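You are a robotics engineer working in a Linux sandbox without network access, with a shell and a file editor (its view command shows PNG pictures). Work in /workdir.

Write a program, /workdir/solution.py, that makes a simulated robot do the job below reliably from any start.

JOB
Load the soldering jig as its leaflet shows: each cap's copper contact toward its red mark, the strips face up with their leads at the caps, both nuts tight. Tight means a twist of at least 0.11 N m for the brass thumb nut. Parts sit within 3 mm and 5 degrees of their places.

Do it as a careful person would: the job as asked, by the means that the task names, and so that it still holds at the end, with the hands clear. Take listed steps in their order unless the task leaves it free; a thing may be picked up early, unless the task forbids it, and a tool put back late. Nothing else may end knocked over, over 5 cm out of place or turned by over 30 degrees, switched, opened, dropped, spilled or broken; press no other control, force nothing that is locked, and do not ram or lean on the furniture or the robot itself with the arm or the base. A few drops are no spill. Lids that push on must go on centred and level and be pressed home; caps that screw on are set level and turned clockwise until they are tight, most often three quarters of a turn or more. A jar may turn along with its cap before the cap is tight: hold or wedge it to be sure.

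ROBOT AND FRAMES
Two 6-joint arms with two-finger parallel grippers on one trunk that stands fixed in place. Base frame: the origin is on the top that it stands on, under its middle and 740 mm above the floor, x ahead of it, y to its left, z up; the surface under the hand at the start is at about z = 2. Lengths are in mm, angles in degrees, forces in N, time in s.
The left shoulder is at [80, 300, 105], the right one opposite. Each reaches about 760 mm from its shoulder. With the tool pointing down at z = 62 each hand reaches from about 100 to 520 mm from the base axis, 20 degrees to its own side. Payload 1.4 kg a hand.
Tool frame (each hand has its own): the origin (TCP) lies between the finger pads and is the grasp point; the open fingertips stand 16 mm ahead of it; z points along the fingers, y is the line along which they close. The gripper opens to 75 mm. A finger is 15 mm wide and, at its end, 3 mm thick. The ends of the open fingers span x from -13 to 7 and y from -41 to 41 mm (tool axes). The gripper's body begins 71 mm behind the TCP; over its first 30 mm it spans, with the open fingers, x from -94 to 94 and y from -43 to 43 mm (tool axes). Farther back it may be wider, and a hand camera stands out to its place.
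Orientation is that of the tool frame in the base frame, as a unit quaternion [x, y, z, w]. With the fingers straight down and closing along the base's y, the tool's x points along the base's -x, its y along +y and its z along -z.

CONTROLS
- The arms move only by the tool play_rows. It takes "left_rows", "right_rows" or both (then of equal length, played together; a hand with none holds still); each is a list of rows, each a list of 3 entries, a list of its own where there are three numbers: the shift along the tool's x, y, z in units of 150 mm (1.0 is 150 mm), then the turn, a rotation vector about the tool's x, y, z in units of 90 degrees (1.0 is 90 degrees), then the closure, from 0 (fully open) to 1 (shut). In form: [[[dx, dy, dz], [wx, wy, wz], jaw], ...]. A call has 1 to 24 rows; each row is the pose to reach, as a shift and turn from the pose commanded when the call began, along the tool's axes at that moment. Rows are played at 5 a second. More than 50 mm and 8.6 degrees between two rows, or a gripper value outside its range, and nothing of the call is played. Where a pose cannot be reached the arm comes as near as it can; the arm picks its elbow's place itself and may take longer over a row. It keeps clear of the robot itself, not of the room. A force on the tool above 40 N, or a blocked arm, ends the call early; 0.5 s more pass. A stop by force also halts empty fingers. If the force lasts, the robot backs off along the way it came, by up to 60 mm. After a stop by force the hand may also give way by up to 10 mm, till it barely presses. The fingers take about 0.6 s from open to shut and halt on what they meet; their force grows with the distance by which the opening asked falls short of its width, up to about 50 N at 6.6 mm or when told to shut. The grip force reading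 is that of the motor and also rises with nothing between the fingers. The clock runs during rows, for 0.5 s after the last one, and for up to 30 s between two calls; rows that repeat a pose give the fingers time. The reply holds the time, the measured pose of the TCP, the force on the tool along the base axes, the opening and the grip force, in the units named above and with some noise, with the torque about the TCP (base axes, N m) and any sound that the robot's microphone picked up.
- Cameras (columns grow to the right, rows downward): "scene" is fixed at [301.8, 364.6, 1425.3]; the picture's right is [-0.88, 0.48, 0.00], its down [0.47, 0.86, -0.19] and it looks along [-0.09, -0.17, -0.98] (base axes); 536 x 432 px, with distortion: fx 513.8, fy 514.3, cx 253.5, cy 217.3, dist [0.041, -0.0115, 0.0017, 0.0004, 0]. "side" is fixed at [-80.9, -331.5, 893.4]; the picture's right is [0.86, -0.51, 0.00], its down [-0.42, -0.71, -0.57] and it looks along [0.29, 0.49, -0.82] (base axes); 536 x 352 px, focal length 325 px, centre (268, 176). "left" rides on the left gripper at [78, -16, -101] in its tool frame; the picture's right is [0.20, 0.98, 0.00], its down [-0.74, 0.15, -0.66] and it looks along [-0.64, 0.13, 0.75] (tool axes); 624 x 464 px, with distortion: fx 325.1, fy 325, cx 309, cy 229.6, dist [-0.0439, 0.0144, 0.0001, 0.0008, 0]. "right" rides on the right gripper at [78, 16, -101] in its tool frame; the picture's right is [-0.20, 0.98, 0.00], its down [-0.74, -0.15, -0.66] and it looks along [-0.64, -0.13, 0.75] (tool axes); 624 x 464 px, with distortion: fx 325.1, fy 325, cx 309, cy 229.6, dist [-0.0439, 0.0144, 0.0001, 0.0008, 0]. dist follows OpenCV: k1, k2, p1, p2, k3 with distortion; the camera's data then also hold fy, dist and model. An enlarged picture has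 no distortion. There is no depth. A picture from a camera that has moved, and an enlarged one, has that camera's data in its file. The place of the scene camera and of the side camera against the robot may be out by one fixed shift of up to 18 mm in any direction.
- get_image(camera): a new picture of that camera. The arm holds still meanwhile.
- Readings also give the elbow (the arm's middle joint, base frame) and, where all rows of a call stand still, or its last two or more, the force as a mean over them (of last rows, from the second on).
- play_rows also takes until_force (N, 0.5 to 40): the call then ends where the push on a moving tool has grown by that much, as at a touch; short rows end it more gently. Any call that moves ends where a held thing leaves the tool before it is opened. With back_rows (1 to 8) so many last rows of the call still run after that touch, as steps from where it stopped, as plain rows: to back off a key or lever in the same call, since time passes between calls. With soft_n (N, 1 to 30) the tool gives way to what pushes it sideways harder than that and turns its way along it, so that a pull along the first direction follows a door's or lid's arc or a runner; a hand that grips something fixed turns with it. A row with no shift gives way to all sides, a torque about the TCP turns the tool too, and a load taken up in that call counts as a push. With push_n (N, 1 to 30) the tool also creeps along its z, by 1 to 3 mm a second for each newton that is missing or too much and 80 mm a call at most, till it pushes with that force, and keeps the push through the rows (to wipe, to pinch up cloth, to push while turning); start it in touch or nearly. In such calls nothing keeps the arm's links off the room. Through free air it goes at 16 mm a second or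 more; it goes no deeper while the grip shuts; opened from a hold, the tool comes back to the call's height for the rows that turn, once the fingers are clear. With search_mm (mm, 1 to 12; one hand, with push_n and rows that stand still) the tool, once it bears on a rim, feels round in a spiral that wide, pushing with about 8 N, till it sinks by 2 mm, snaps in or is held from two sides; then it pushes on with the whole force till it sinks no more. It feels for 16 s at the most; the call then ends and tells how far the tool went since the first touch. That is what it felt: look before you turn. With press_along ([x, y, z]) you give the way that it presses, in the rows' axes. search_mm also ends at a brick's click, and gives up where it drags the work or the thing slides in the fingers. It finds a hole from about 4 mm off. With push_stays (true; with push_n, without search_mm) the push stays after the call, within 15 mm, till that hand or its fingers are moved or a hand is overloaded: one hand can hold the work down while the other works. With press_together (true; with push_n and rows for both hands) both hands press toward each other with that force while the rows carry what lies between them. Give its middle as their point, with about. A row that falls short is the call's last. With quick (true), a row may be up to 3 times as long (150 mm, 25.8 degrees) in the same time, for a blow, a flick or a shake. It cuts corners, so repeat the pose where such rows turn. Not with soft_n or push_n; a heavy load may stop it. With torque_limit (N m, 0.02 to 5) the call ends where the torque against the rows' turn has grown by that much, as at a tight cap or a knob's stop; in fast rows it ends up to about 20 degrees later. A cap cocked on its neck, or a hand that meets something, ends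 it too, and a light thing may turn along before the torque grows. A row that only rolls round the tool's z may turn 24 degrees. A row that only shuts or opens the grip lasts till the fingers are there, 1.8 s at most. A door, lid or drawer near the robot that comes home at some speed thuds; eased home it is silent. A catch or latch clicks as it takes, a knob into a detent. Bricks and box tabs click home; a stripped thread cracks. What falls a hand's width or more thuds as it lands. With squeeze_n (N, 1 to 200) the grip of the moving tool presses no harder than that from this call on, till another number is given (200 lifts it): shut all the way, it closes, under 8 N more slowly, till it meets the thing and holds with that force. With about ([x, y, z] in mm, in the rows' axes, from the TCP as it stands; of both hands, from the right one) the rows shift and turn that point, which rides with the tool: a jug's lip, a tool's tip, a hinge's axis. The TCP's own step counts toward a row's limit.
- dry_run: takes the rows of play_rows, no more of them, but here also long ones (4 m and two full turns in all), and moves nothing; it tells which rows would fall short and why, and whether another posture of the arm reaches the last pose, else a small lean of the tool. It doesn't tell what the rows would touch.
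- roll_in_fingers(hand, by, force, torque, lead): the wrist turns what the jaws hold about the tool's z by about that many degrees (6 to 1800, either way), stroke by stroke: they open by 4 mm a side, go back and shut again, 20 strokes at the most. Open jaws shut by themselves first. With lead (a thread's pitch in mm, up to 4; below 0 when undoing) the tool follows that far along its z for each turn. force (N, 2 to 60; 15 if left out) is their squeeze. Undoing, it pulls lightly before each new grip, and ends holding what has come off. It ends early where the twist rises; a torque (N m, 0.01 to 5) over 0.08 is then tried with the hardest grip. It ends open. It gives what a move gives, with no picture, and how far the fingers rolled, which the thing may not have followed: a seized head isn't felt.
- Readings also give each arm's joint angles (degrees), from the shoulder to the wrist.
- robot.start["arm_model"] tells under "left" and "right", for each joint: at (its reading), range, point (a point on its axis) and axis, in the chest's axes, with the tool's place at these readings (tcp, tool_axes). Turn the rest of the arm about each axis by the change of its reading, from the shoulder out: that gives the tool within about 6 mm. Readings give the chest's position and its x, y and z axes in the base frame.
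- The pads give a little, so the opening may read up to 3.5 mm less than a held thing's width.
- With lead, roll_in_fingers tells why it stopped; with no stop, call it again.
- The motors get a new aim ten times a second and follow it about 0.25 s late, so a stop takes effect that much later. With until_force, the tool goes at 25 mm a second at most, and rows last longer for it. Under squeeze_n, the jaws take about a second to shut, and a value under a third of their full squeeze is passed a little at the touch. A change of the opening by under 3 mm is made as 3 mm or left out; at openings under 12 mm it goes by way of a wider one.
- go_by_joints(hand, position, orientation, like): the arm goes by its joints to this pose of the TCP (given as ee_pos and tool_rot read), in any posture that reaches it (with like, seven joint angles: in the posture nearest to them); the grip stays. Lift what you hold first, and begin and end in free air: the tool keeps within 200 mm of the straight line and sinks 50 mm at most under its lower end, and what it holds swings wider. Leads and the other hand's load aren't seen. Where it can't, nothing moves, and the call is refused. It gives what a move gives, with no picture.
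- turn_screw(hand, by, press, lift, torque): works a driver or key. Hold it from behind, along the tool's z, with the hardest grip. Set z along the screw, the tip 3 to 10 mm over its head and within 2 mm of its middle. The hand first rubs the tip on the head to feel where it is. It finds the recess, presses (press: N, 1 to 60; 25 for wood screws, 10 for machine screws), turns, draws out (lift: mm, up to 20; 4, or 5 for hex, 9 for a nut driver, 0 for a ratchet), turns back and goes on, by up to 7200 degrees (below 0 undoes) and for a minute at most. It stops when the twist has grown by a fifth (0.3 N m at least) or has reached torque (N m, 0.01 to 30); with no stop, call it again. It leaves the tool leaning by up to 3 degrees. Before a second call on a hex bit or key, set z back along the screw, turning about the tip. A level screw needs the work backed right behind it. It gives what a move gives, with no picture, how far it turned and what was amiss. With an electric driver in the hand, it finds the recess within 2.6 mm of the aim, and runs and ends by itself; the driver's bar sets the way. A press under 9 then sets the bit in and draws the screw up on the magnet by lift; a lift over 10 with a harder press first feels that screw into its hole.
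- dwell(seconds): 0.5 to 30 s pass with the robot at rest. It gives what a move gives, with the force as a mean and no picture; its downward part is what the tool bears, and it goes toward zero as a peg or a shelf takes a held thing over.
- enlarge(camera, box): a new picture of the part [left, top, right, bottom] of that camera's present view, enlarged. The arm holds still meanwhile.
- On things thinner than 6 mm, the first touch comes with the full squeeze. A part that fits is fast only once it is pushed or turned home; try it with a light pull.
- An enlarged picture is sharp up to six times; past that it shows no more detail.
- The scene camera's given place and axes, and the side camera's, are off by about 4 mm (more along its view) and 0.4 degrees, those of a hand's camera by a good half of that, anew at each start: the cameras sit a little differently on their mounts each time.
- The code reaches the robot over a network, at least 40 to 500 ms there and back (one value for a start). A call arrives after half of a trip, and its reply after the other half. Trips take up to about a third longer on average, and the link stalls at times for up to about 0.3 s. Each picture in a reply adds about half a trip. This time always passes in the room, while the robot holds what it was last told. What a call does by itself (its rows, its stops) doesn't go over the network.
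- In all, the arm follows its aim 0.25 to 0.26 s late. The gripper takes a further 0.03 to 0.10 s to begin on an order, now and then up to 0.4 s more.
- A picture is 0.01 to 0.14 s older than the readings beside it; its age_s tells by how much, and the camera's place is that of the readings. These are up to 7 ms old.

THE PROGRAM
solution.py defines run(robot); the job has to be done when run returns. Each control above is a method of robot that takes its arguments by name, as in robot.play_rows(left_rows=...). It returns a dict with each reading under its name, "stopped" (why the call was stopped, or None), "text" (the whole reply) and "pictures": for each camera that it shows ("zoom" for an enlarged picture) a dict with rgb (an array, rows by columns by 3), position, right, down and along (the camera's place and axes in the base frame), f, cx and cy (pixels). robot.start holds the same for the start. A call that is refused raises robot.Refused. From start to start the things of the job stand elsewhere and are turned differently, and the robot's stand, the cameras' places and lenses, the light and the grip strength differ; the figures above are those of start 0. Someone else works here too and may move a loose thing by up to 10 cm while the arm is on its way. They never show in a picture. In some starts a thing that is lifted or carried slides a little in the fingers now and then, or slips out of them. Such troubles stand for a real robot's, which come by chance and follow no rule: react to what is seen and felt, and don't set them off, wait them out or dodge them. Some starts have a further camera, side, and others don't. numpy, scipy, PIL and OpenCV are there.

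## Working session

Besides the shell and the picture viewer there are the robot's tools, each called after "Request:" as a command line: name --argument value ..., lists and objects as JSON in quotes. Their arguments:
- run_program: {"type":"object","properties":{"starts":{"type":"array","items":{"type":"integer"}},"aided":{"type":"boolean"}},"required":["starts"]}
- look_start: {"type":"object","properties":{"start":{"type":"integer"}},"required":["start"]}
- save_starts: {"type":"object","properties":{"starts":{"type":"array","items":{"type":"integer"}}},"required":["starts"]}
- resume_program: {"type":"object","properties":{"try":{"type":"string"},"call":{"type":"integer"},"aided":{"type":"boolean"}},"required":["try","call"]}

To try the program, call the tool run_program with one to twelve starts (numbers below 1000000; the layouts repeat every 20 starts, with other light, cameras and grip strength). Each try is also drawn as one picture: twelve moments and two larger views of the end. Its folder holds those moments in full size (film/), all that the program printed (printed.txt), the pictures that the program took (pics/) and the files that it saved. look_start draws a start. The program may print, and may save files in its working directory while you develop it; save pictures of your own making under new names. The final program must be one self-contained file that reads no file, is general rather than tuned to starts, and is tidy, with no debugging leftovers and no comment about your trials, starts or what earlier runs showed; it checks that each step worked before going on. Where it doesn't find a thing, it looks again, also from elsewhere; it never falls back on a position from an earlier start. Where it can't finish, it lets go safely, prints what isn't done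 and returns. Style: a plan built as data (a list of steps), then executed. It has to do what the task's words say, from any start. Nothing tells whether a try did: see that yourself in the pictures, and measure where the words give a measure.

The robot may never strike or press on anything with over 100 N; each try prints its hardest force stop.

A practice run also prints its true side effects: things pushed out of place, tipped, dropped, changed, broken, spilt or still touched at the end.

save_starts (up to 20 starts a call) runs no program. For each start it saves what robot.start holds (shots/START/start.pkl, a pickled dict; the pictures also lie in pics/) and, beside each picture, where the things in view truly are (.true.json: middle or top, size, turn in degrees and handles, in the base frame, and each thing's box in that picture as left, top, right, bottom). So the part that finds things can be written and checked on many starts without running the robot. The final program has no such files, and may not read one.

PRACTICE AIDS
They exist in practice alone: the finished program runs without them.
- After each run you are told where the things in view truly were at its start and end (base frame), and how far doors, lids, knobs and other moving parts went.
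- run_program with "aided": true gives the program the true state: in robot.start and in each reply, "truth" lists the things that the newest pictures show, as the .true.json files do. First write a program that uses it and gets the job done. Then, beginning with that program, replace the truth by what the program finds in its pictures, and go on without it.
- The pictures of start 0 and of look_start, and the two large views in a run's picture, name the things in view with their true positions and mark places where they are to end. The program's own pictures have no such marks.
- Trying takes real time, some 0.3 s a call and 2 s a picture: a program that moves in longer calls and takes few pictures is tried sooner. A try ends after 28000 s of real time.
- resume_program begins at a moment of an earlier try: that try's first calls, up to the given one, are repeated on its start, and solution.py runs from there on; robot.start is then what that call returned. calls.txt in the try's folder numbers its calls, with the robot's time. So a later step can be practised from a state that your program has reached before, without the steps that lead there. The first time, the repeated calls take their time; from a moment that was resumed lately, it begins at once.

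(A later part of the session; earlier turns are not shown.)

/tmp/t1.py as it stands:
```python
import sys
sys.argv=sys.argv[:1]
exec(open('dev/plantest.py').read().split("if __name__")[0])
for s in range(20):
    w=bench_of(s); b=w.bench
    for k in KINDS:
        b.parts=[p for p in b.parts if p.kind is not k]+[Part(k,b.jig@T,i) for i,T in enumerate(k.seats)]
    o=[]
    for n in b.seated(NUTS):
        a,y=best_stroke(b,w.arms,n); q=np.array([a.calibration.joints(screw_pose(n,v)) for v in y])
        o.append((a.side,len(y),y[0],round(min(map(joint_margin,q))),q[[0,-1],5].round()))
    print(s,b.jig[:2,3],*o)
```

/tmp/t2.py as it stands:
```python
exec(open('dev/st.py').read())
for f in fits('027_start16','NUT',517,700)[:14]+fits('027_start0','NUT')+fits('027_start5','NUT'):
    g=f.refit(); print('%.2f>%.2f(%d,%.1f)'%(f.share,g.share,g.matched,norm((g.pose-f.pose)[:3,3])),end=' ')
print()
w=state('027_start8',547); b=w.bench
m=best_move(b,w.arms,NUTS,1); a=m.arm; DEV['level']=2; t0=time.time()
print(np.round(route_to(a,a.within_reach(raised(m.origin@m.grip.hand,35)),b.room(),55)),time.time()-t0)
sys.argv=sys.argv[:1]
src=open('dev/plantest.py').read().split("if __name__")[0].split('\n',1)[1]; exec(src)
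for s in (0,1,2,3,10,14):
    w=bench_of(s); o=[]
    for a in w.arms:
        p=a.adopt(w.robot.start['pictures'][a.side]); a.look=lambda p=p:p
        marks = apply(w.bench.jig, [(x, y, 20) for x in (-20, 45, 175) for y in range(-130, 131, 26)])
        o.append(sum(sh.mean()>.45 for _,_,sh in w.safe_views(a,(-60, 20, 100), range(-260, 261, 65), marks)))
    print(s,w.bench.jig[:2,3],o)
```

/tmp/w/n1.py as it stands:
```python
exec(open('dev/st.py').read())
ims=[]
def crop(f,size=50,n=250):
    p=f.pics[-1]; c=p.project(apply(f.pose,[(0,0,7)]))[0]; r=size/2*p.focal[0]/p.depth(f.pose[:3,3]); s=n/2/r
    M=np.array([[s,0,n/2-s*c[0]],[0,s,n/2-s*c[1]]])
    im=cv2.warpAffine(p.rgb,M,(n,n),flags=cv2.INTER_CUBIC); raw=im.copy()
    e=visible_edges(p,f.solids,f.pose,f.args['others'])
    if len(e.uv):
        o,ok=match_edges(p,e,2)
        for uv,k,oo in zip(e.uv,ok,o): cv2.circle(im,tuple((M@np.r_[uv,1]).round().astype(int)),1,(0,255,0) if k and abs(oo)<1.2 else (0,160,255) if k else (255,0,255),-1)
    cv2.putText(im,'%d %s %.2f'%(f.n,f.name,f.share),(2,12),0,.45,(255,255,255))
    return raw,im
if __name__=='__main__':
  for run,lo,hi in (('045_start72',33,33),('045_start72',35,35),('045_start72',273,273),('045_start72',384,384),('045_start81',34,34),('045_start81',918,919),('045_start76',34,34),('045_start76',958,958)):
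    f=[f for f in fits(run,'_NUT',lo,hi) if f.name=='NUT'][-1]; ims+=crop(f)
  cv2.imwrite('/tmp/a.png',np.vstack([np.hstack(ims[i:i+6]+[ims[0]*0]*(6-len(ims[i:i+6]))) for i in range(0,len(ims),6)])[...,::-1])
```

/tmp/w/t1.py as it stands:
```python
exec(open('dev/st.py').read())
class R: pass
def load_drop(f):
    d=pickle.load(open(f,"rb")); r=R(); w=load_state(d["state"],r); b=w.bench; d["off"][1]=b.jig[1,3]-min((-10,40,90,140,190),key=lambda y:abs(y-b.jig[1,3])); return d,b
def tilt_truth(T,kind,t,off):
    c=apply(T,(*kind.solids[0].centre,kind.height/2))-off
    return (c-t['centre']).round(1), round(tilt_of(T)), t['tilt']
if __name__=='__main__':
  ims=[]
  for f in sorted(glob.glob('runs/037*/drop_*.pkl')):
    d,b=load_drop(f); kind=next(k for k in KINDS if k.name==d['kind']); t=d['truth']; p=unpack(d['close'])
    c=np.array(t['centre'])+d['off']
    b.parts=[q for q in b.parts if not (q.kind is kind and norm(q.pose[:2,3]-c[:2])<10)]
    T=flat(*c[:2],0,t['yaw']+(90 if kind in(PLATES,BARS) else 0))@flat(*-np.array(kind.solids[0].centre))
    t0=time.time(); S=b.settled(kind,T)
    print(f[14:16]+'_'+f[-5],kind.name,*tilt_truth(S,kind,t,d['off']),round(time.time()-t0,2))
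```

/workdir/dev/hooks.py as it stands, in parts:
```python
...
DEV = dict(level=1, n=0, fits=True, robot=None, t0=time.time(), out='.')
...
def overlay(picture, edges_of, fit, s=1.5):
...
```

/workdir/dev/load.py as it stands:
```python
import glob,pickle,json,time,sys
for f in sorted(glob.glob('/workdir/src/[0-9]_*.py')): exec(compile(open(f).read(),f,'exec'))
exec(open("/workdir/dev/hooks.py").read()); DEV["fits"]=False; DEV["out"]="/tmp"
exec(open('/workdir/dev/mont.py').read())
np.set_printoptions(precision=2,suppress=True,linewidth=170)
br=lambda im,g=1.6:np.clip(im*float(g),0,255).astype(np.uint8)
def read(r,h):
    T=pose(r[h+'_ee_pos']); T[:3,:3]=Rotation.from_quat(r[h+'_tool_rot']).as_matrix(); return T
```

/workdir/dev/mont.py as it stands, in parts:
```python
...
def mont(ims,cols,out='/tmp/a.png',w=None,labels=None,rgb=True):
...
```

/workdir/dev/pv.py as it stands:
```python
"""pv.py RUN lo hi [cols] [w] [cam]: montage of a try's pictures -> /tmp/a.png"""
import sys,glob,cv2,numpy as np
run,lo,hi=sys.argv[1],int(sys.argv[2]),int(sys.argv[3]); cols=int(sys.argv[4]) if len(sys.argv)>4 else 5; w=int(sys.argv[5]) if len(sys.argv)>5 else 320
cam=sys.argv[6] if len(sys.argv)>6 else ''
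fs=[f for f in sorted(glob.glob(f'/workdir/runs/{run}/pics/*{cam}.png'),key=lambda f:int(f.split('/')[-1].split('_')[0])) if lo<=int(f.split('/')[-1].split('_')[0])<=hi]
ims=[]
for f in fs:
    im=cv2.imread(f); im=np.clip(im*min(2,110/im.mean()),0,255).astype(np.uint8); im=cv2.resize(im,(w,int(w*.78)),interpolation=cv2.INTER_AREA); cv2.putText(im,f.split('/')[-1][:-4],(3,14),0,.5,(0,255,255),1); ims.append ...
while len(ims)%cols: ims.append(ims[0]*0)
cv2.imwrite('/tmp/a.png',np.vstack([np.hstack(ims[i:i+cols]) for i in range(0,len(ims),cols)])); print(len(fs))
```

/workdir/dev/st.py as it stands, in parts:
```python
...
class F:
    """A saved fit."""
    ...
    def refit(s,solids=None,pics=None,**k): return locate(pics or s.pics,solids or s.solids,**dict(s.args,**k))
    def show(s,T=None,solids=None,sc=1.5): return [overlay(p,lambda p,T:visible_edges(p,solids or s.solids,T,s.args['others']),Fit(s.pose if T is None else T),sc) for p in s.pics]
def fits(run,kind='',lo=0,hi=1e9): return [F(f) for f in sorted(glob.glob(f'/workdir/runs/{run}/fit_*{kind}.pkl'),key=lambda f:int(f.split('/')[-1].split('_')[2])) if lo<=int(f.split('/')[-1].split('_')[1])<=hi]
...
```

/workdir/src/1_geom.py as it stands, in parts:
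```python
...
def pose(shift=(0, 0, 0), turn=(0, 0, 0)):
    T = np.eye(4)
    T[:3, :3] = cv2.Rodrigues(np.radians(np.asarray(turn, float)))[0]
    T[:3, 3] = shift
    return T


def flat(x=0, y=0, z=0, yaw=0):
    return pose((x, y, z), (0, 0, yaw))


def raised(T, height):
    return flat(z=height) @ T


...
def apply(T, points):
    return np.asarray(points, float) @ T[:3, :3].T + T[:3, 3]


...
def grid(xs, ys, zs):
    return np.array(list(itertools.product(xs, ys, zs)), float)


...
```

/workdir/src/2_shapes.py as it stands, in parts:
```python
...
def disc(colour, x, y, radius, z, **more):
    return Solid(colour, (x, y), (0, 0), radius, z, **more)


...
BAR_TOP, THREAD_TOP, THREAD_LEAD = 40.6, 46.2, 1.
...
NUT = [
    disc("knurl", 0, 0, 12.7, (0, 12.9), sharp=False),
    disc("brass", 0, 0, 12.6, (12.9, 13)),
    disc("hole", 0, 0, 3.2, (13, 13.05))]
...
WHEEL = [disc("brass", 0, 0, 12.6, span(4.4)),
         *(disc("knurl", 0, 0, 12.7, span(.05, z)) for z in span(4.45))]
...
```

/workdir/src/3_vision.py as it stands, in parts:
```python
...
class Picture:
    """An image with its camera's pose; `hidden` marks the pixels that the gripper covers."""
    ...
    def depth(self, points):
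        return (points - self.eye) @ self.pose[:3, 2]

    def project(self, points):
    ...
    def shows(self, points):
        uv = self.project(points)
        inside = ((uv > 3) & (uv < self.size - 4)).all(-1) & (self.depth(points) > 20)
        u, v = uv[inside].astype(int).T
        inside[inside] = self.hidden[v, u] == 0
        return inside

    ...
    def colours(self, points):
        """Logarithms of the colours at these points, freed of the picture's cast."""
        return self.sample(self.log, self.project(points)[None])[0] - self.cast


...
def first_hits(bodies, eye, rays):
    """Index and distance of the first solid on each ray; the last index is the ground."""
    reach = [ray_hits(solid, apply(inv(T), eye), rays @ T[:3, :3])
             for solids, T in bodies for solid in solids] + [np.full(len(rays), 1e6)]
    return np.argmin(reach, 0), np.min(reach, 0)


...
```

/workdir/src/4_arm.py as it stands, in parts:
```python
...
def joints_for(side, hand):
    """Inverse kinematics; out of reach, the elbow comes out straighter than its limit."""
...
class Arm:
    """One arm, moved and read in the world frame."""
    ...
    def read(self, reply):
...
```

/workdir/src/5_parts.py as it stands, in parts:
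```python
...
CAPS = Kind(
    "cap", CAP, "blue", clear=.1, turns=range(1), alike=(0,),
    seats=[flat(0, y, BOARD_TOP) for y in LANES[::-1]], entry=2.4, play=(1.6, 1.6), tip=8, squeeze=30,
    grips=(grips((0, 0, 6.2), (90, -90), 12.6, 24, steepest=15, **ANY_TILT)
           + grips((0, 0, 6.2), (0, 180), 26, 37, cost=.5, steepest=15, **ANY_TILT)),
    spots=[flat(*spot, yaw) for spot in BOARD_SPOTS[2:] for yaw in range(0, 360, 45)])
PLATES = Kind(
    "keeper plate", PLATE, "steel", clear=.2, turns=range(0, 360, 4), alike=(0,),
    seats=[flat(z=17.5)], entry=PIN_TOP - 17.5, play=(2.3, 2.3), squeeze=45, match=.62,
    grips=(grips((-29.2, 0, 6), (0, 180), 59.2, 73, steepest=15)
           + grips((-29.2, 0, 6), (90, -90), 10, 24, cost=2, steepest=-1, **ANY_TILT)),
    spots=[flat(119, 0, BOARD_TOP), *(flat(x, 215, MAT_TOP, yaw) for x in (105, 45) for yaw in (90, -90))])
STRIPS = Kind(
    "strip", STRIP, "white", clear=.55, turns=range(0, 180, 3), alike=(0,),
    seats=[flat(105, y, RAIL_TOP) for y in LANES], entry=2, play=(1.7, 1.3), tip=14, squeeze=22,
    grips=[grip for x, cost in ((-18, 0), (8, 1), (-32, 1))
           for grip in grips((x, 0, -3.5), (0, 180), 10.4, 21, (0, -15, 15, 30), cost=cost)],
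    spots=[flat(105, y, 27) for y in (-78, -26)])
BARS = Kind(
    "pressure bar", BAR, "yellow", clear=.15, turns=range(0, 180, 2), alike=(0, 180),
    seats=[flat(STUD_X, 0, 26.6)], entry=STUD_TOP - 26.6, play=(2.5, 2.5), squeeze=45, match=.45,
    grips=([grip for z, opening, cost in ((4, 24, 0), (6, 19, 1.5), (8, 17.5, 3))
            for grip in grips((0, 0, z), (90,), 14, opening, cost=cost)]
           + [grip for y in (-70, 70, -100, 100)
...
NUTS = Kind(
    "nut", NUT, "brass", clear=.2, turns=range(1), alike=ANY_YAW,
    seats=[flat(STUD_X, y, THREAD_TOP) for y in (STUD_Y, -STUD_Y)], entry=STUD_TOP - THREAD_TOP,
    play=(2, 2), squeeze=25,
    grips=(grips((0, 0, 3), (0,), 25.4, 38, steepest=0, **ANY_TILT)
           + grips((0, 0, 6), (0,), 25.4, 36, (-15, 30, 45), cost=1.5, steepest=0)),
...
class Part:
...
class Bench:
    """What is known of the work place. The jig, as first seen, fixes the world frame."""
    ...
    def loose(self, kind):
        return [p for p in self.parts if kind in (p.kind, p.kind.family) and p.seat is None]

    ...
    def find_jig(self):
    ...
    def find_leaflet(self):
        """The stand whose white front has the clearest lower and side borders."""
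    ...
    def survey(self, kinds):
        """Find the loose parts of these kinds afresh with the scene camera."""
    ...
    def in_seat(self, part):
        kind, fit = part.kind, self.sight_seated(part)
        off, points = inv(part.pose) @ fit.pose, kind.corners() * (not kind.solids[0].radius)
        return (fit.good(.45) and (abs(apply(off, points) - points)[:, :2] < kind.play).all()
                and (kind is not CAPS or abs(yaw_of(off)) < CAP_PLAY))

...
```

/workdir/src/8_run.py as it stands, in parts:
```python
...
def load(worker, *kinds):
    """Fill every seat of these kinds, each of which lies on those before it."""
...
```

View /tmp/a.png

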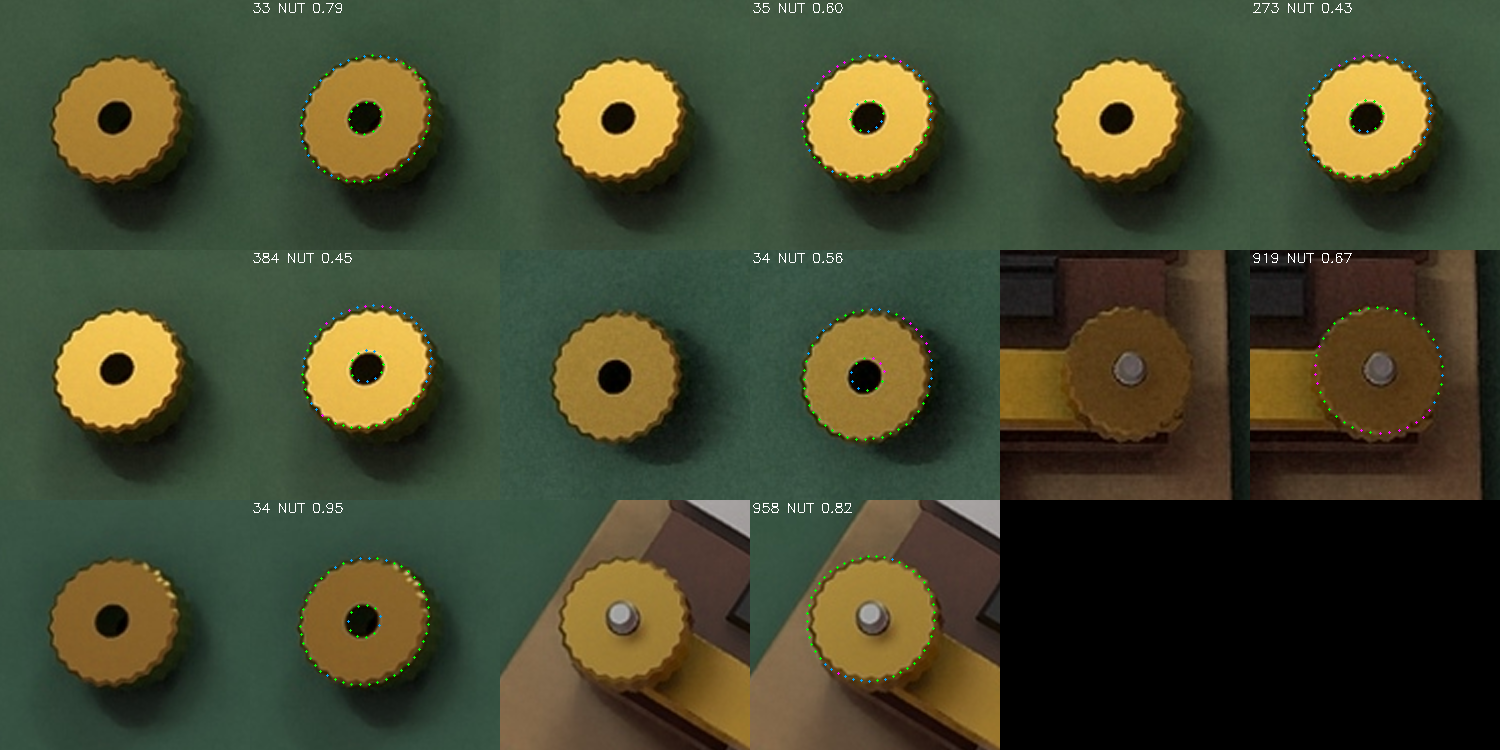

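```bash
cd /workdir && cat /tmp/w/t2.py; ls runs/*/fit_*_NUT.pkl runs/*/fit_*WHEEL.pkl | awk -F/ '{split($2,a,"_"); n=split($3,b,"_"); print a[1], b[n-1]=="UPTURNED"||b[n-1]=="HELD"?b[n-1]:b[n]}' | sort | uniq -c | tr '\n' ';'; df -h /workdir | tail -1
```

```text
exec(open('/tmp/w/t1.py').read().split("if __name__")[0])
DEV['level']=int(sys.argv[1]); ims=[]
for f in sorted(glob.glob('runs/037*/drop_*.pkl')):
    tag=f[14:16]+'_'+f[-5]
    d,b=load_drop(f); kind=next(k for k in KINDS if k.name==d['kind']); t=d['truth']; p=unpack(d['close'])
    if len(sys.argv)>2 and tag not in sys.argv[2:] and kind.name.split()[-1] not in sys.argv[2:]: continue
    c=np.array(t['centre'])+d['off']
    b.parts=[q for q in b.parts if not (q.kind is kind and norm(q.pose[:2,3]-c[:2])<10)]
    tiles=[unpack(x) for x in d['tiles']]
    top = next(s.z[1] for s in kind.solids if s.colour == kind.colour)
    view = TopView(tiles, b.jig, b.AREA, MAT_TOP + top, 3 if kind.reach > 100 else 2)
    found=view.find(kind.solids,(kind.colour,),kind.turns,len(kind.seats)+4)
    sc,T=min(found,key=lambda s:norm(s[1][:2,3]-c[:2]))
    t0=time.time(); r=b.confirmed(kind,T,lambda pts:p)
    print(tag,kind.name,'score %.2f'%sc,(T[:2,3]-c[:2]).round(), [(q.kind.name,*tilt_truth(q.pose,q.kind,t,d['off'])) for q in r] or ('NONE',t['tilt']),round(time.time()-t0,1))
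    if r: 
        q=r[0]; ims.append(overlay(p,lambda p,T:visible_edges(p,q.kind.solids,T,b.bodies()),Fit(q.pose),1))
    else: ims.append(p.rgb)
    cv2.putText(ims[-1],tag,(5,50),0,1.2,(255,255,0),2)
mont(ims,7 if len(ims)>12 else 4,w=228 if len(ims)>12 else 400)
      6 019 NUT.pkl;      2 023 HELD;      2 023 NUT.pkl;      3 024 HELD;      2 024 NUT.pkl;      8 026 HELD;     24 026 NUT.pkl;     22 027 HELD;    265 027 NUT.pkl;     48 028 HELD;    280 028 NUT.pkl;      4 029 HELD;     24 029 NUT.pkl;      4 031 HELD;     23 031 NUT.pkl;     46 032 HELD;    387 032 NUT.pkl;     10 033 HELD;     37 033 NUT.pkl;     18 033 UPTURNED;     15 033 WHEEL.pkl;      5 034 NUT.pkl;      2 034 UPTURNED;     33 034 WHEEL.pkl;      2 035 HELD;     10 035 NUT.pkl;      2 035 WHEEL.pkl;     14 038 NUT.pkl;      4 038 UPTURNED;     18 038 WHEEL.pkl;      8 039 NUT.pkl;     84 040 NUT.pkl;      4 041 HELD;     73 041 NUT.pkl;     32 042 NUT.pkl;     32 042 UPTURNED;     48 042 WHEEL.pkl;     48 043 HELD;    665 043 NUT.pkl;     12 045 HELD;    648 045 NUT.pkl;    390 045 UPTURNED;    376 045 WHEEL.pkl;/dev/vda        252G   17G   65G  21% /
```

```bash
cd /workdir && cat > /tmp/w/n2.py <<'EOF'
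exec(open('dev/st.py').read())
import collections
seen=collections.Counter(); rows=[]
for fn in sorted(glob.glob('runs/0[234]*/fit_*_NUT.pkl')+glob.glob('runs/0[34]*/fit_*WHEEL.pkl')):
    run=fn.split('/')[1]; name=fn[:-4].split('/')[-1].split('_',3)[-1]; n=int(fn.split('/')[-1].split('_')[1])
    if run<'027': continue
    ps,args,T,share=pickle.load(open(fn,'rb'))
    scene=ps[0]['pose'][2,3]>1000
    role='hand' if not scene else 'seat' if args['spread'][0]==3 else 'loose'
    key=(run,name,role,*np.round(T[:3,3]/5).astype(int),args['search'])
    seen[key]+=1
    if seen[key]<=2: rows.append((fn,run,n,name,role,share,T[:3,3],args['search']))
pickle.dump(rows,open('/tmp/w/nutrows.pkl','wb'))
print(collections.Counter((r[3],r[4]) for r in rows))
EOF
OPENBLAS_NUM_THREADS=1 python3 /tmp/w/n2.py
cat > /tmp/w/n3.py <<'EOF'
exec(open('dev/st.py').read())
rows=pickle.load(open('/tmp/w/nutrows.pkl','rb'))
def nut(r,h): return [NUT[0],disc("brass",0,0,r,(12.9,13)),disc("hole",0,0,h,(13,13.05))]
role=sys.argv[1]
sel=[r for r in rows if r[3]=='NUT' and r[4]==role and r[5]>.4][::int(sys.argv[2])]
out=[]
for r in sel:
    f=F(r[0]); out.append([r[5]]+[f.refit(nut(a,b),start=f.pose,search=0).share for a,b in ((12.6,3.2),(12.4,3.2),(12.2,3.2),(12.2,3.05),(12.,3.05))])
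out=np.array(out); print(role,len(out)); print(np.percentile(out,(0,3,10,30,50,80),axis=0))
EOF
export OPENBLAS_NUM_THREADS=1; (python3 /tmp/w/n3.py loose 2 &  python3 /tmp/w/n3.py seat 1; python3 /tmp/w/n3.py hand 2; wait)
```

```text
Counter({('NUT', 'loose'): 586, ('NUT', 'hand'): 357, ('WHEEL', 'loose'): 318, ('UPTURNED_NUT', 'loose'): 249, ('HELD_NUT', 'hand'): 197, ('NUT', 'seat'): 156, ('WHEEL', 'hand'): 19, ('UPTURNED_NUT', 'hand'): 8})
seat 130
[[0.5  0.5  0.41 0.35 0.35 0.35]
 [0.56 0.52 0.5  0.45 0.43 0.37]
 [0.65 0.63 0.56 0.48 0.47 0.43]
 [0.73 0.73 0.66 0.55 0.55 0.51]
 [0.8  0.79 0.72 0.62 0.6  0.58]
 [0.88 0.87 0.81 0.78 0.78 0.84]]
loose 186
[[0.41 0.38 0.4  0.39 0.39 0.33]
 [0.44 0.45 0.44 0.43 0.42 0.45]
 [0.63 0.61 0.72 0.64 0.63 0.51]
 [0.77 0.76 0.84 0.8  0.77 0.65]
 [0.9  0.88 0.9  0.88 0.88 0.73]
 [0.95 0.93 0.96 0.96 0.94 0.91]]
hand 175
[[0.43 0.61 0.58 0.18 0.13 0.11]
 [0.69 0.72 0.63 0.3  0.26 0.16]
 [0.82 0.79 0.7  0.41 0.4  0.3 ]
 [0.88 0.87 0.79 0.64 0.64 0.6 ]
 [0.91 0.91 0.87 0.71 0.71 0.63]
 [0.96 0.96 0.94 0.82 0.82 0.68]]
```

```bash
cd /workdir && cat > /tmp/w/n4.py <<'EOF'
exec(open('dev/st.py').read())
rows=pickle.load(open('/tmp/w/nutrows.pkl','rb'))
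def brassy(picture,solids,T,others):
    axis=np.arange(-14,14.1,1.)
    mid=apply(T,(0,0,np.mean(solids[0].z)))
    rays=mid+grid(axis,axis,[0])@picture.pose[:3,:3].T-picture.eye
    own=first_hits([(solids,T)],picture.eye,rays)[0]<len(solids)
    index,_=first_hits([(solids,T),*others],picture.eye,rays)
    vis=(index<len(solids))&picture.shows(picture.eye+rays)
    names=np.array([s.colour for s in solids]+['']*400)[index]
    use=vis&(names!='hole')
    if use.sum()<5: return 0,0,0,0
    r,g,b=picture.colours((picture.eye+rays)[use]).T
    return vis.sum()/own.sum(), np.mean(g-b>.5), np.median(g-b), np.median(r-g)
out=[]
for r in rows:
    if r[4]=='hand' or r[5]<.3: continue
    f=F(r[0]); p=f.pics[0]
    c=p.project(apply(f.pose,[(0,0,np.mean(f.solids[0].z))]))[0]; R=22*p.focal[0]/p.depth(f.pose[:3,3]); n=72; s=n/2/R
    im=cv2.warpAffine(p.rgb,np.array([[s,0,n/2-s*c[0]],[0,s,n/2-s*c[1]]]),(n,n),flags=cv2.INTER_LINEAR)
    out.append((r,brassy(p,f.solids,f.pose,f.args['others']),im))
pickle.dump(out,open('/tmp/w/nutfeat.pkl','wb')); print(len(out))
EOF
cat > /tmp/w/n5.py <<'EOF'
import pickle,cv2,numpy as np,sys
out=pickle.load(open('/tmp/w/nutfeat.pkl','rb'))
sel=[o for o in out if eval(sys.argv[1],dict(name=o[0][3],role=o[0][4],share=o[0][5],vis=o[1][0],br=o[1][1]))]
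sel.sort(key=lambda o:o[1][1]); print(len(sel)); step=int(np.ceil(len(sel)/200)); sel=sel[::step]
ims=[]
for r,ft,im in sel:
    im=np.vstack([np.clip(im*1.3,0,255).astype(np.uint8),np.zeros((22,72,3),np.uint8)])
    cv2.putText(im,'%s s%d v%d'%(r[3][0],r[5]*100,ft[0]*100),(0,81),0,.3,(255,255,255)); cv2.putText(im,'b%d m%d'%(ft[1]*100,ft[2]*100),(0,92),0,.35,(255,255,0)); ims.append(im)
n=20
while len(ims)%n: ims.append(ims[0]*0)
cv2.imwrite('/tmp/a.png',np.vstack([np.hstack(ims[i:i+n]) for i in range(0,len(ims),n)])[...,::-1])
EOF
export OPENBLAS_NUM_THREADS=1; python3 /tmp/w/n4.py; python3 /tmp/w/n5.py "name=='WHEEL'"
```

```text
828
146
```

View /tmp/a.png

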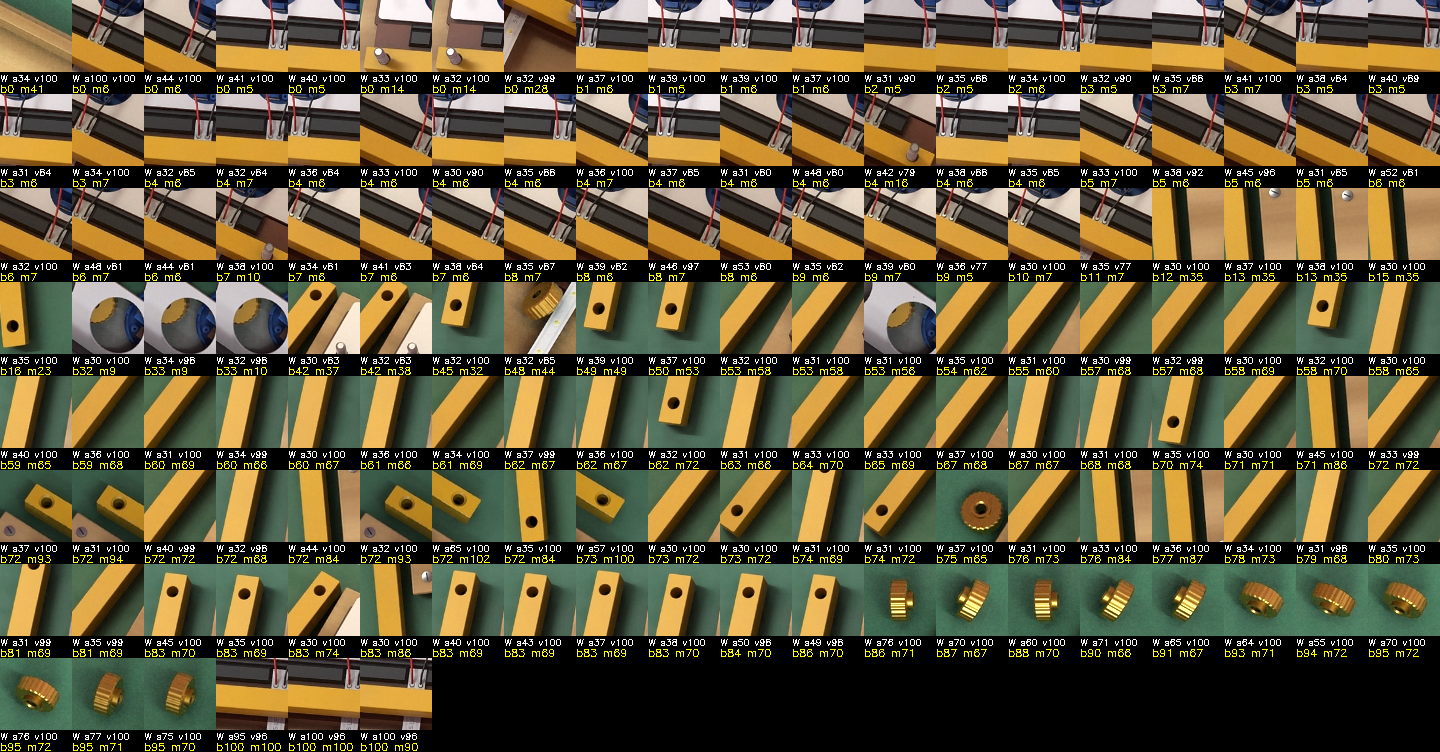

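```bash
cd /workdir && python3 - <<'EOF'
s=open('/tmp/w/n4.py').read()
s=s.replace("use=vis&(names!='hole')","back=np.array([s.colour for b,_ in others for s in b]+[''])[first_hits(others,picture.eye,rays)[0]]\n    vis&=back!='yellow'\n    use=vis&(names!='hole')")
s=s.replace("r[5]<.3","r[5]<.25")
open('/tmp/w/n4.py','w').write(s)
EOF
export OPENBLAS_NUM_THREADS=1; python3 /tmp/w/n4.py; python3 - <<'EOF'
import pickle,numpy as np
out=pickle.load(open('/tmp/w/nutfeat.pkl','rb'))
for name,role in (('NUT','seat'),('NUT','loose'),('UPTURNED_NUT','loose'),('WHEEL','loose')):
    a=np.array([(o[0][5],*o[1]) for o in out if o[0][3]==name and o[0][4]==role])
    print(name,role,len(a)); print(np.histogram2d(a[:,0],a[:,2],[[.25,.3,.35,.4,.45,.55,.7,1.01],[0,.2,.4,.5,.6,.7,.8,.9,1.01]])[0].astype(int))
EOF
python3 /tmp/w/n5.py "br>.45 and (share<.55 or br<.9)"
```

```text
958
NUT seat 141
[[ 8  2  0  0  0  0  0  0]
 [ 1  0  0  0  0  0  0  0]
 [ 0  0  0  0  0  0  0  0]
 [ 0  0  0  0  0  0  0  0]
 [ 0  0  0  0  0  0  4  0]
 [ 0  0  0  0  0  0  7 15]
 [ 0  0  0  0  0  0 32 72]]
NUT loose 464
[[ 23   2   0   0   0   0   0   0]
 [ 28   2   0   0   0   0   0   0]
 [ 31   0   0   0   0   0   0   1]
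 [ 20   0   1   1   0   0   0   0]
 [  0   0   0   0   0   0   3   7]
 [  0   0   0   0   0   0  23  27]
 [  0   0   0   0   0   0 203  92]]
UPTURNED_NUT loose 134
[[22  0  0  0  0  0  0  0]
 [22  0  1  0  0  0  0  0]
 [32  0  1  0  0  0  0  0]
 [23  0  0  0  0  0  0  0]
 [17  0  0  0  0  0  8  0]
 [ 0  0  0  0  0  0  4  0]
 [ 0  0  0  0  0  0  4  0]]
WHEEL loose 219
[[70  3  0  0  0  0  0  0]
 [53  8  1  1  0  0  0  0]
 [37  2  0  0  0  1  3  0]
 [11  0  1  0  0  0  1  0]
 [ 7  1  2  0  0  0  0  0]
 [ 2  0  0  0  0  0  1  3]
 [ 3  0  0  0  0  0  2  6]]
311
```

View /tmp/a.png

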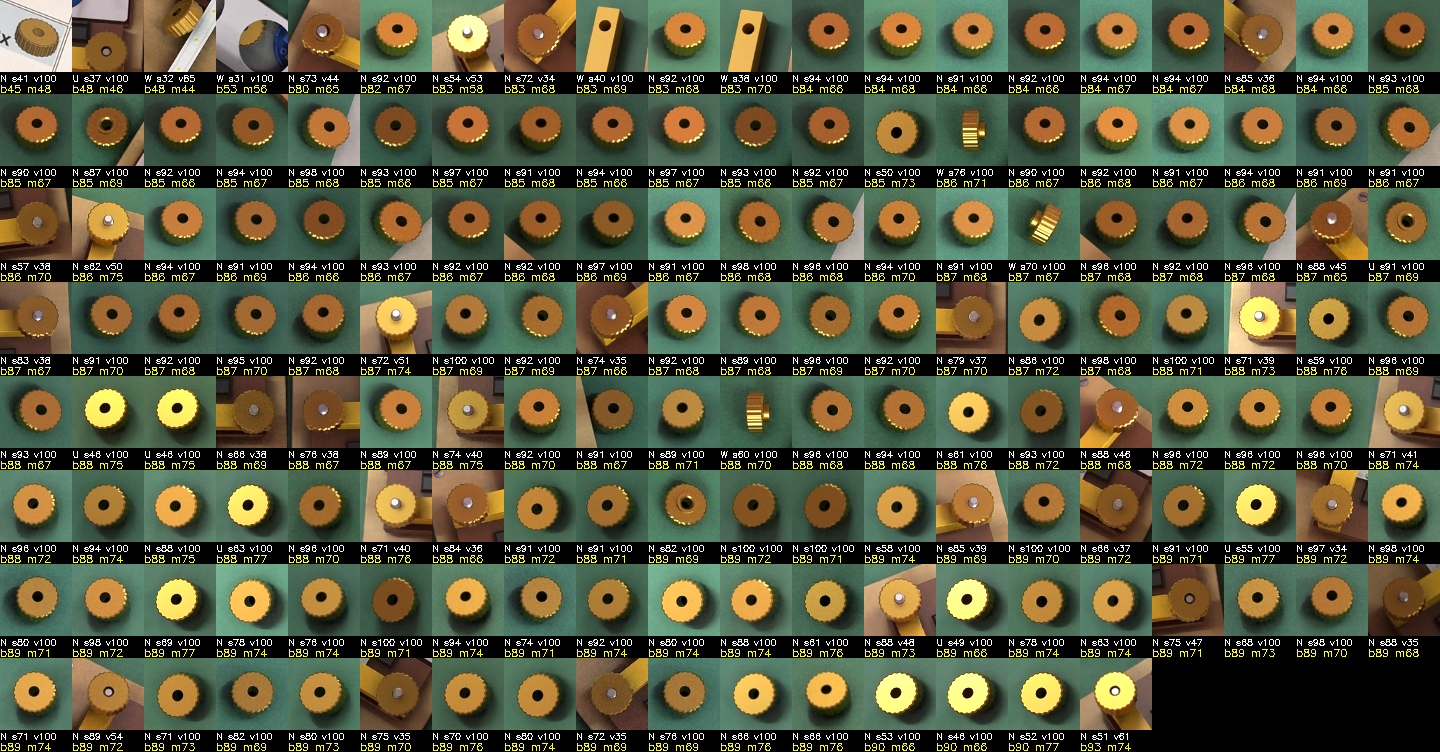

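```bash
cd /workdir && cat > /tmp/w/r1.py <<'EOF'
exec(open('dev/st.py').read())
def picdata(f):
    d=json.load(open(f[:-3]+'json')); d['rgb']=cv2.imread(f)[...,::-1].copy(); return d
class Fake:
    def __init__(s,run):
        s.fs=sorted(glob.glob(f'runs/{run}/pics/*.png'),key=lambda f:int(f.split('/')[-1].split('_')[0])); s.i=[i for i,f in enumerate(s.fs) if 'scene' in f][-1]
    def seek(s,n): s.i=next(i for i,f in enumerate(s.fs) if int(f.split('/')[-1].split('_')[0])>=n)
    def nxt(s): s.i+=1; s.last=s.fs[s.i-1]; return picdata(s.last)
    def get_image(s,camera): return dict(pictures={camera:s.nxt()})
    def enlarge(s,camera,box): return dict(pictures=dict(zoom=s.nxt()))
def bench_of(run):
    r=Fake(run); b=Bench(r); b.find_jig(); b.find_leaflet()
    for k in (CAPS,PLATES,STRIPS,BARS): b.parts+=[Part(k,b.jig@T,i) for i,T in enumerate(k.seats)]
    return r,b
if __name__=='__main__':
    exec(open('/tmp/w/n1.py').read().split("if __name__")[0].split('\n',1)[1])
    ims=[]
    for run,n,seat,z in (('044_start72',796,0,THREAD_TOP),('044_start81',0,0,BAR_TOP),('044_start81',0,1,BAR_TOP)):
        r,b=bench_of(run)
        ns=[n] if 0 else range(790,806) if n else [int(f.split('/')[-1].split('_')[0]) for f in r.fs[-2:]]
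        for n in ns:
            r.seek(n); p=Picture(picdata(r.fs[r.i])); p.pose=b.camera_error@p.pose
            part=Part(NUTS,raised(b.jig@NUTS.seats[seat],z-THREAD_TOP),seat)
            if norm(p.project(part.pose[:3,3])-p.size/2)>25: continue
            print(run,n,seat); b.parts.append(part); ok=b.in_seat(part); b.parts.pop(); print(ok)
            ps,eo,fit=DEV['last']; ims.append(overlay(ps[0],eo,fit,1.4))
    mont(ims,2)
EOF
OPENBLAS_NUM_THREADS=1 python3 /tmp/w/r1.py
```

```text
 jig [251.56 100.35   7.1 ] [-0.06 -0.01  0.02] 0.88
 leaflet [287.  24.] 0.02 0.87
044_start72 796 0
   inspected nut 0 [ 0.23 -0.27 -0.  ] 0.0 0.83
True
 jig [255.33   4.5   10.79] [-0.03 -0.04 -0.21] 0.82
 leaflet [287.   8.] -0.21 0.87
044_start81 956 0
   inspected nut 0 [ 0.22 -0.31  0.  ] -0.0 0.57
False
 jig [255.33   4.5   10.79] [-0.03 -0.04 -0.21] 0.82
 leaflet [287.   8.] -0.21 0.87
044_start81 957 1
   inspected nut 1 [ 0.36 -0.63 -0.01] -0.0 0.71
True
```

View /tmp/a.png

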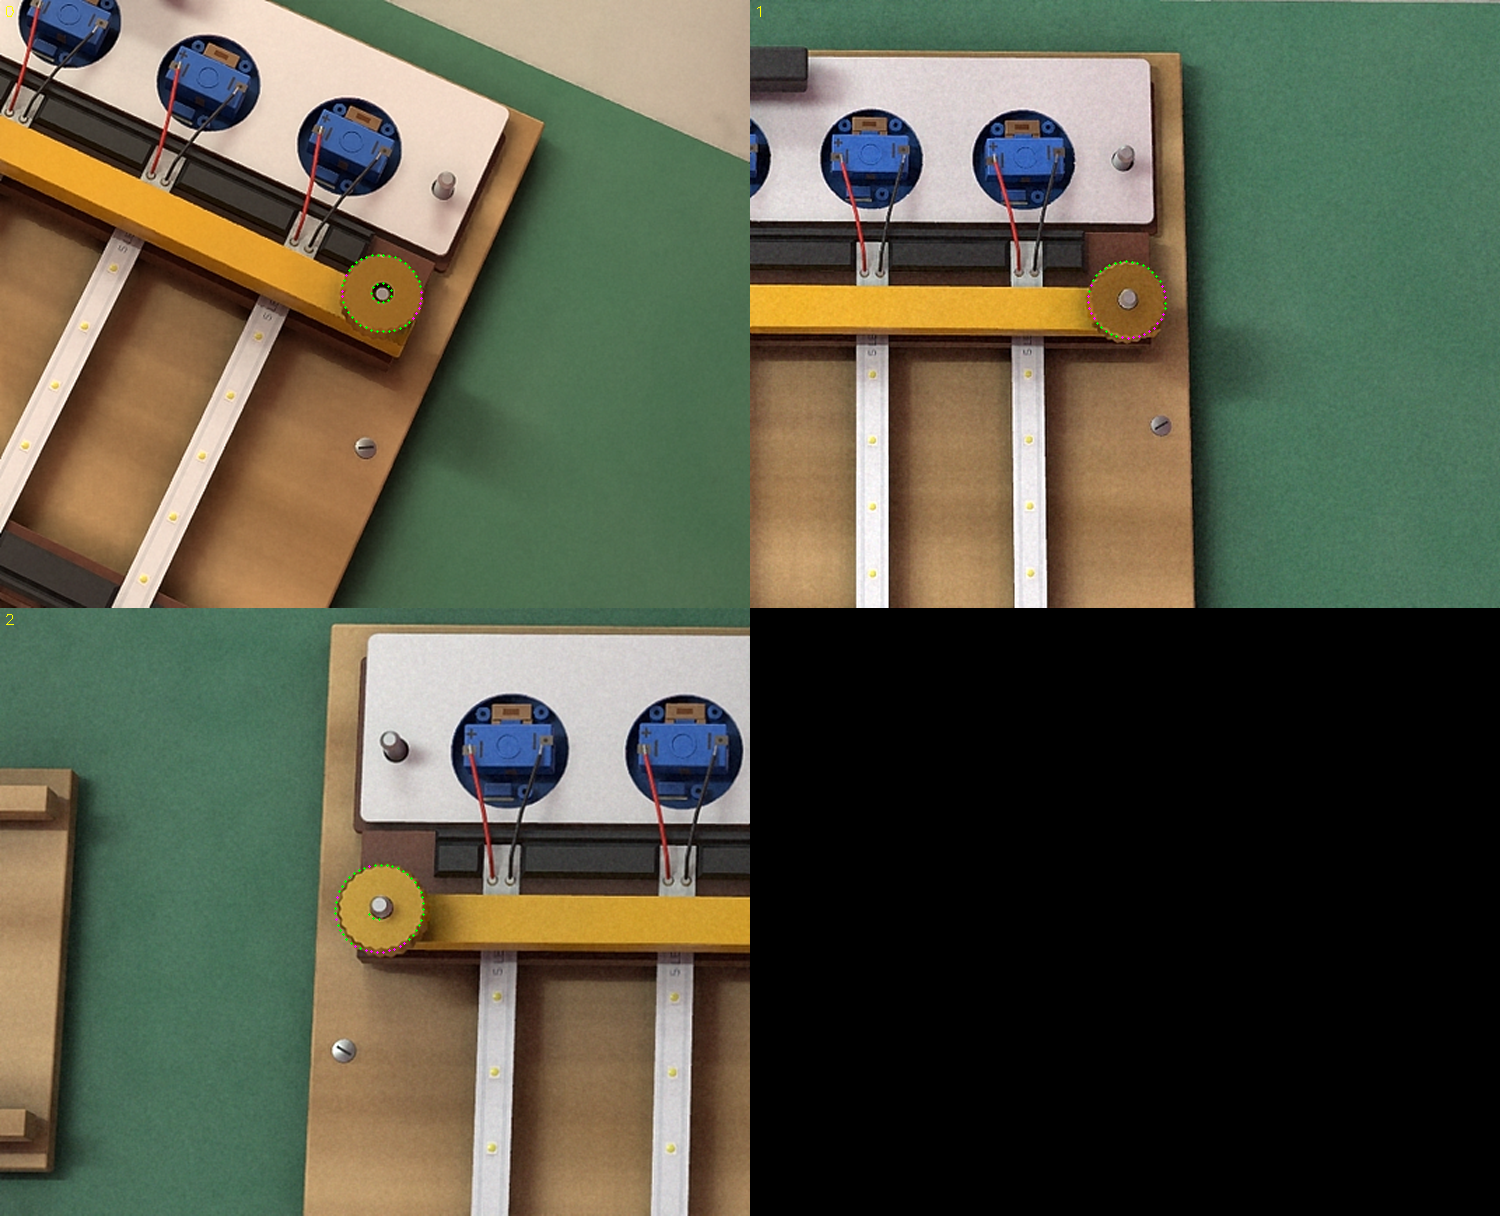

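```bash
cd /workdir && cat > /tmp/w/r2.py <<'EOF'
exec(open('/tmp/w/r1.py').read().split("if __name__")[0])
r,b=bench_of('044_start72'); b.parts.append(Part(NUTS,b.jig@NUTS.seats[0],0)); b.rack=b.jig@flat(68,-316)
r.seek(797); DEV['level']=2
try: b.survey([NUTS])
except Exception as e: print(repr(e))
print([(p.kind.name,apply(inv(b.jig),p.pose[:3,3])) for p in b.loose(NUTS)])
EOF
OPENBLAS_NUM_THREADS=1 python3 /tmp/w/r2.py | head -12; tail -42 runs/044_start76/calls.txt | tr '\n' ';'; ls runs/044_start76/pics/*.png | sed 's/.*\///' | tail -22 | tr '\n' ' '; python3 dev/pv.py 044_start76 715 900 5 300
```

```text
 jig [251.56 100.35   7.1 ] [-0.06 -0.01  0.02] 0.88
 leaflet [287.  24.] 0.02 0.87
   spotted nut 0.79 53 [ 58.33 135.45  59.12] 0.21 0.0 
       collar 0.03 0.05
[('nut', array([ 58.33, 135.45,  59.12]))]
707 1414.7 s play_rows;708 1416.8 s play_rows;709 1421.0 s play_rows;710 1421.5 s get_image;711 1423.5 s play_rows;712 1423.9 s get_image;713 1424.6 s enlarge;714 1426.4 s play_rows;715 1429.8 s play_rows;716 1431.9 s play_rows;717 1434.6 s play_rows;718 1436.6 s play_rows;719 1442.5 s play_rows;720 1445.1 s play_rows;721 1446.6 s play_rows;722 1447.0 s get_image;723 1447.9 s enlarge;724 1451.5 s play_rows;725 1453.3 s play_rows;726 1455.0 s play_rows;727 1456.8 s play_rows;728 1461.3 s play_rows;729 1463.1 s play_rows;730 1464.8 s play_rows;731 1466.5 s play_rows;732 1468.3 s play_rows;733 1468.7 s get_image;734 1469.5 s enlarge;735 1472.1 s play_rows;736 1478.0 s play_rows;737 1480.4 s play_rows;738 1483.8 s play_rows;739 1487.1 s play_rows;740 1488.8 s play_rows;741 1490.6 s play_rows;742 1492.3 s play_rows;743 1493.9 s play_rows;744 1496.0 s play_rows;745 1497.6 s play_rows;746 1500.1 s play_rows;747 1501.7 s play_rows;748 1504.2 s play_rows;668_zoom.png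 669_zoom.png 675_right.png 677_right.png 678_zoom.png 704_left.png 706_left.png 707_zoom.png 717_left.png 718_zoom.png 728_left.png 729_zoom.png 744_right.png 746_right.png 747_zoom.png 767_right.png 769_right.png 770_zoom.png 779_right.png 780_zoom.png 791_right.png 792_zoom.png 14
```

View /tmp/a.png

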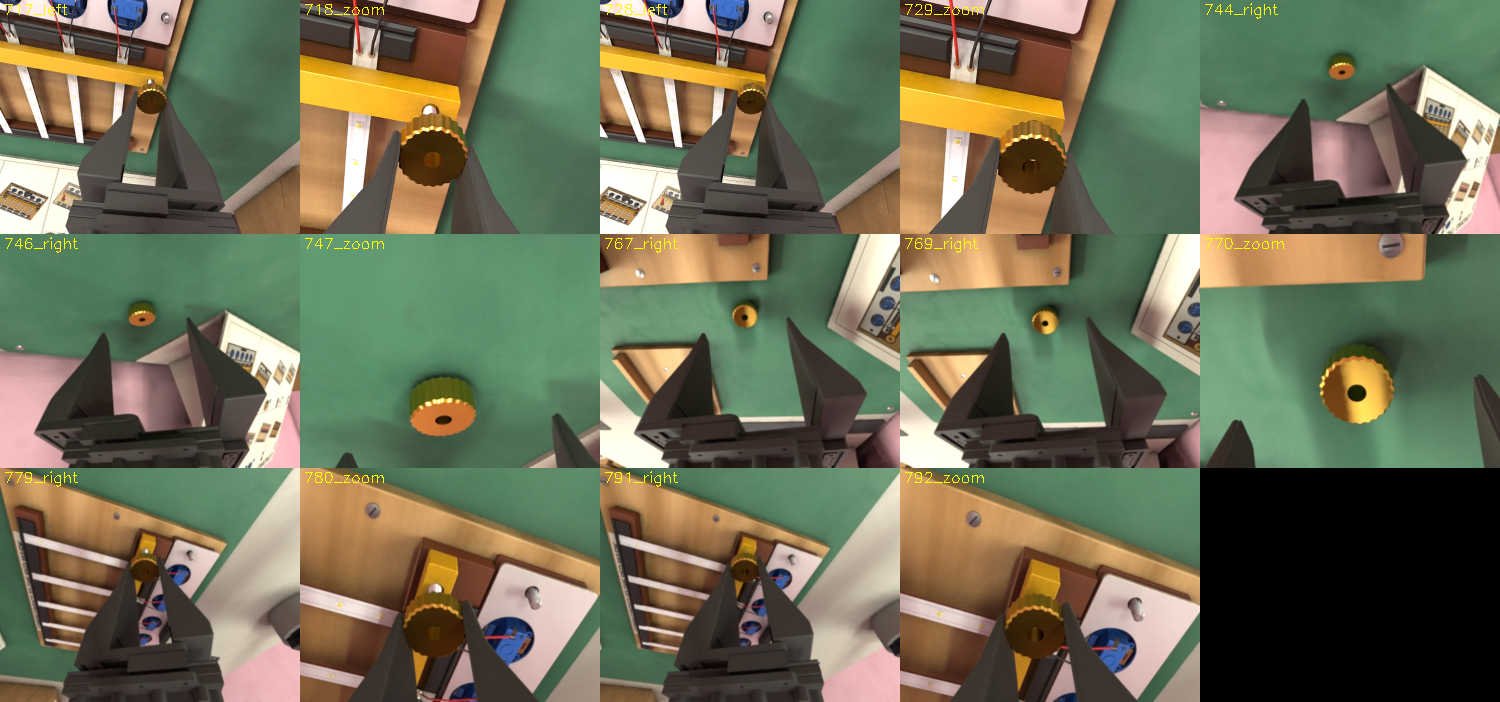

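```bash
cd /workdir && cat > /tmp/w/r3.py <<'EOF'
exec(open('/tmp/w/r1.py').read().split("if __name__")[0])
r=Fake('044_start76')
st=pickle.load(open('runs/045_start76/log.pkl','rb'))[0][2]
class R: start=st
a=Arm(R,'right')
p=Picture(picdata('runs/044_start76/pics/769_right.png')); H=p.pose@inv(a.given_mount)
print(H[:3,3],joints_for('right',H))
for z in (5,27,42,57,70): print(z,joints_for('right',raised(H,z-H[2,3])))
rows=pickle.load(open('/tmp/w/nutrows.pkl','rb'))
o=[]
for r in rows:
    if r[3]=='HELD_NUT':
        f=F(r[0]); g=f.refit(); o.append((round(r[5],2),round(g.share,2),g.matched,r[1],r[2]))
o.sort(); print(o[:14]); print(np.percentile([x[0] for x in o],(10,30,50,90)),np.percentile([x[2] for x in o],(0,10,30,50,90)))
ims=[]
for x in o[:8]:
    f=fits(x[3],'HELD_NUT',x[4],x[4])[0]; ims+=f.show(sc=1)
mont(ims,4,w=380)
EOF
OPENBLAS_NUM_THREADS=1 python3 /tmp/w/r3.py
```

```text
[ 435.94 -109.56   24.83] [ 21.84  35.94  76.07  70.99  -1.94 101.43]
5 [ 21.84  36.79  79.25  66.96  -1.94 101.43]
27 [ 21.84  35.86  75.69  71.45  -1.94 101.43]
42 [ 21.84  35.46  72.91  74.63  -1.94 101.43]
57 [ 21.84  35.26  69.82  77.92  -1.94 101.43]
70 [ 21.84  35.27  66.85  80.88  -1.94 101.43]
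[(0.48, 0.48, 31, '033_start29', 783), (0.58, 0.6, 37, '028_start16', 761), (0.59, 0.57, 35, '045_start76', 712), (0.64, 0.69, 41, '043_start66', 951), (0.66, 0.61, 34, '032_start26', 674), (0.66, 0.62, 39, '028_start3', 658), (0.67, 0.67, 43, '028_start16', 773), (0.67, 0.67, 47, '043_start61', 638), (0.67, 0.68, 45, '045_start81', 632), (0.68, 0.64, 38, '032_start26', 686), (0.68, 0.69, 41, '045_start76', 701), (0.68, 0.7, 40, '033_start29', 990), (0.69, 0.66, 43, '031_start16', 791), (0.69, 0.71, 42, '033_start29', 1502)]
[0.75 0.85 0.88 0.96] [31. 48. 58. 61. 66.]
```

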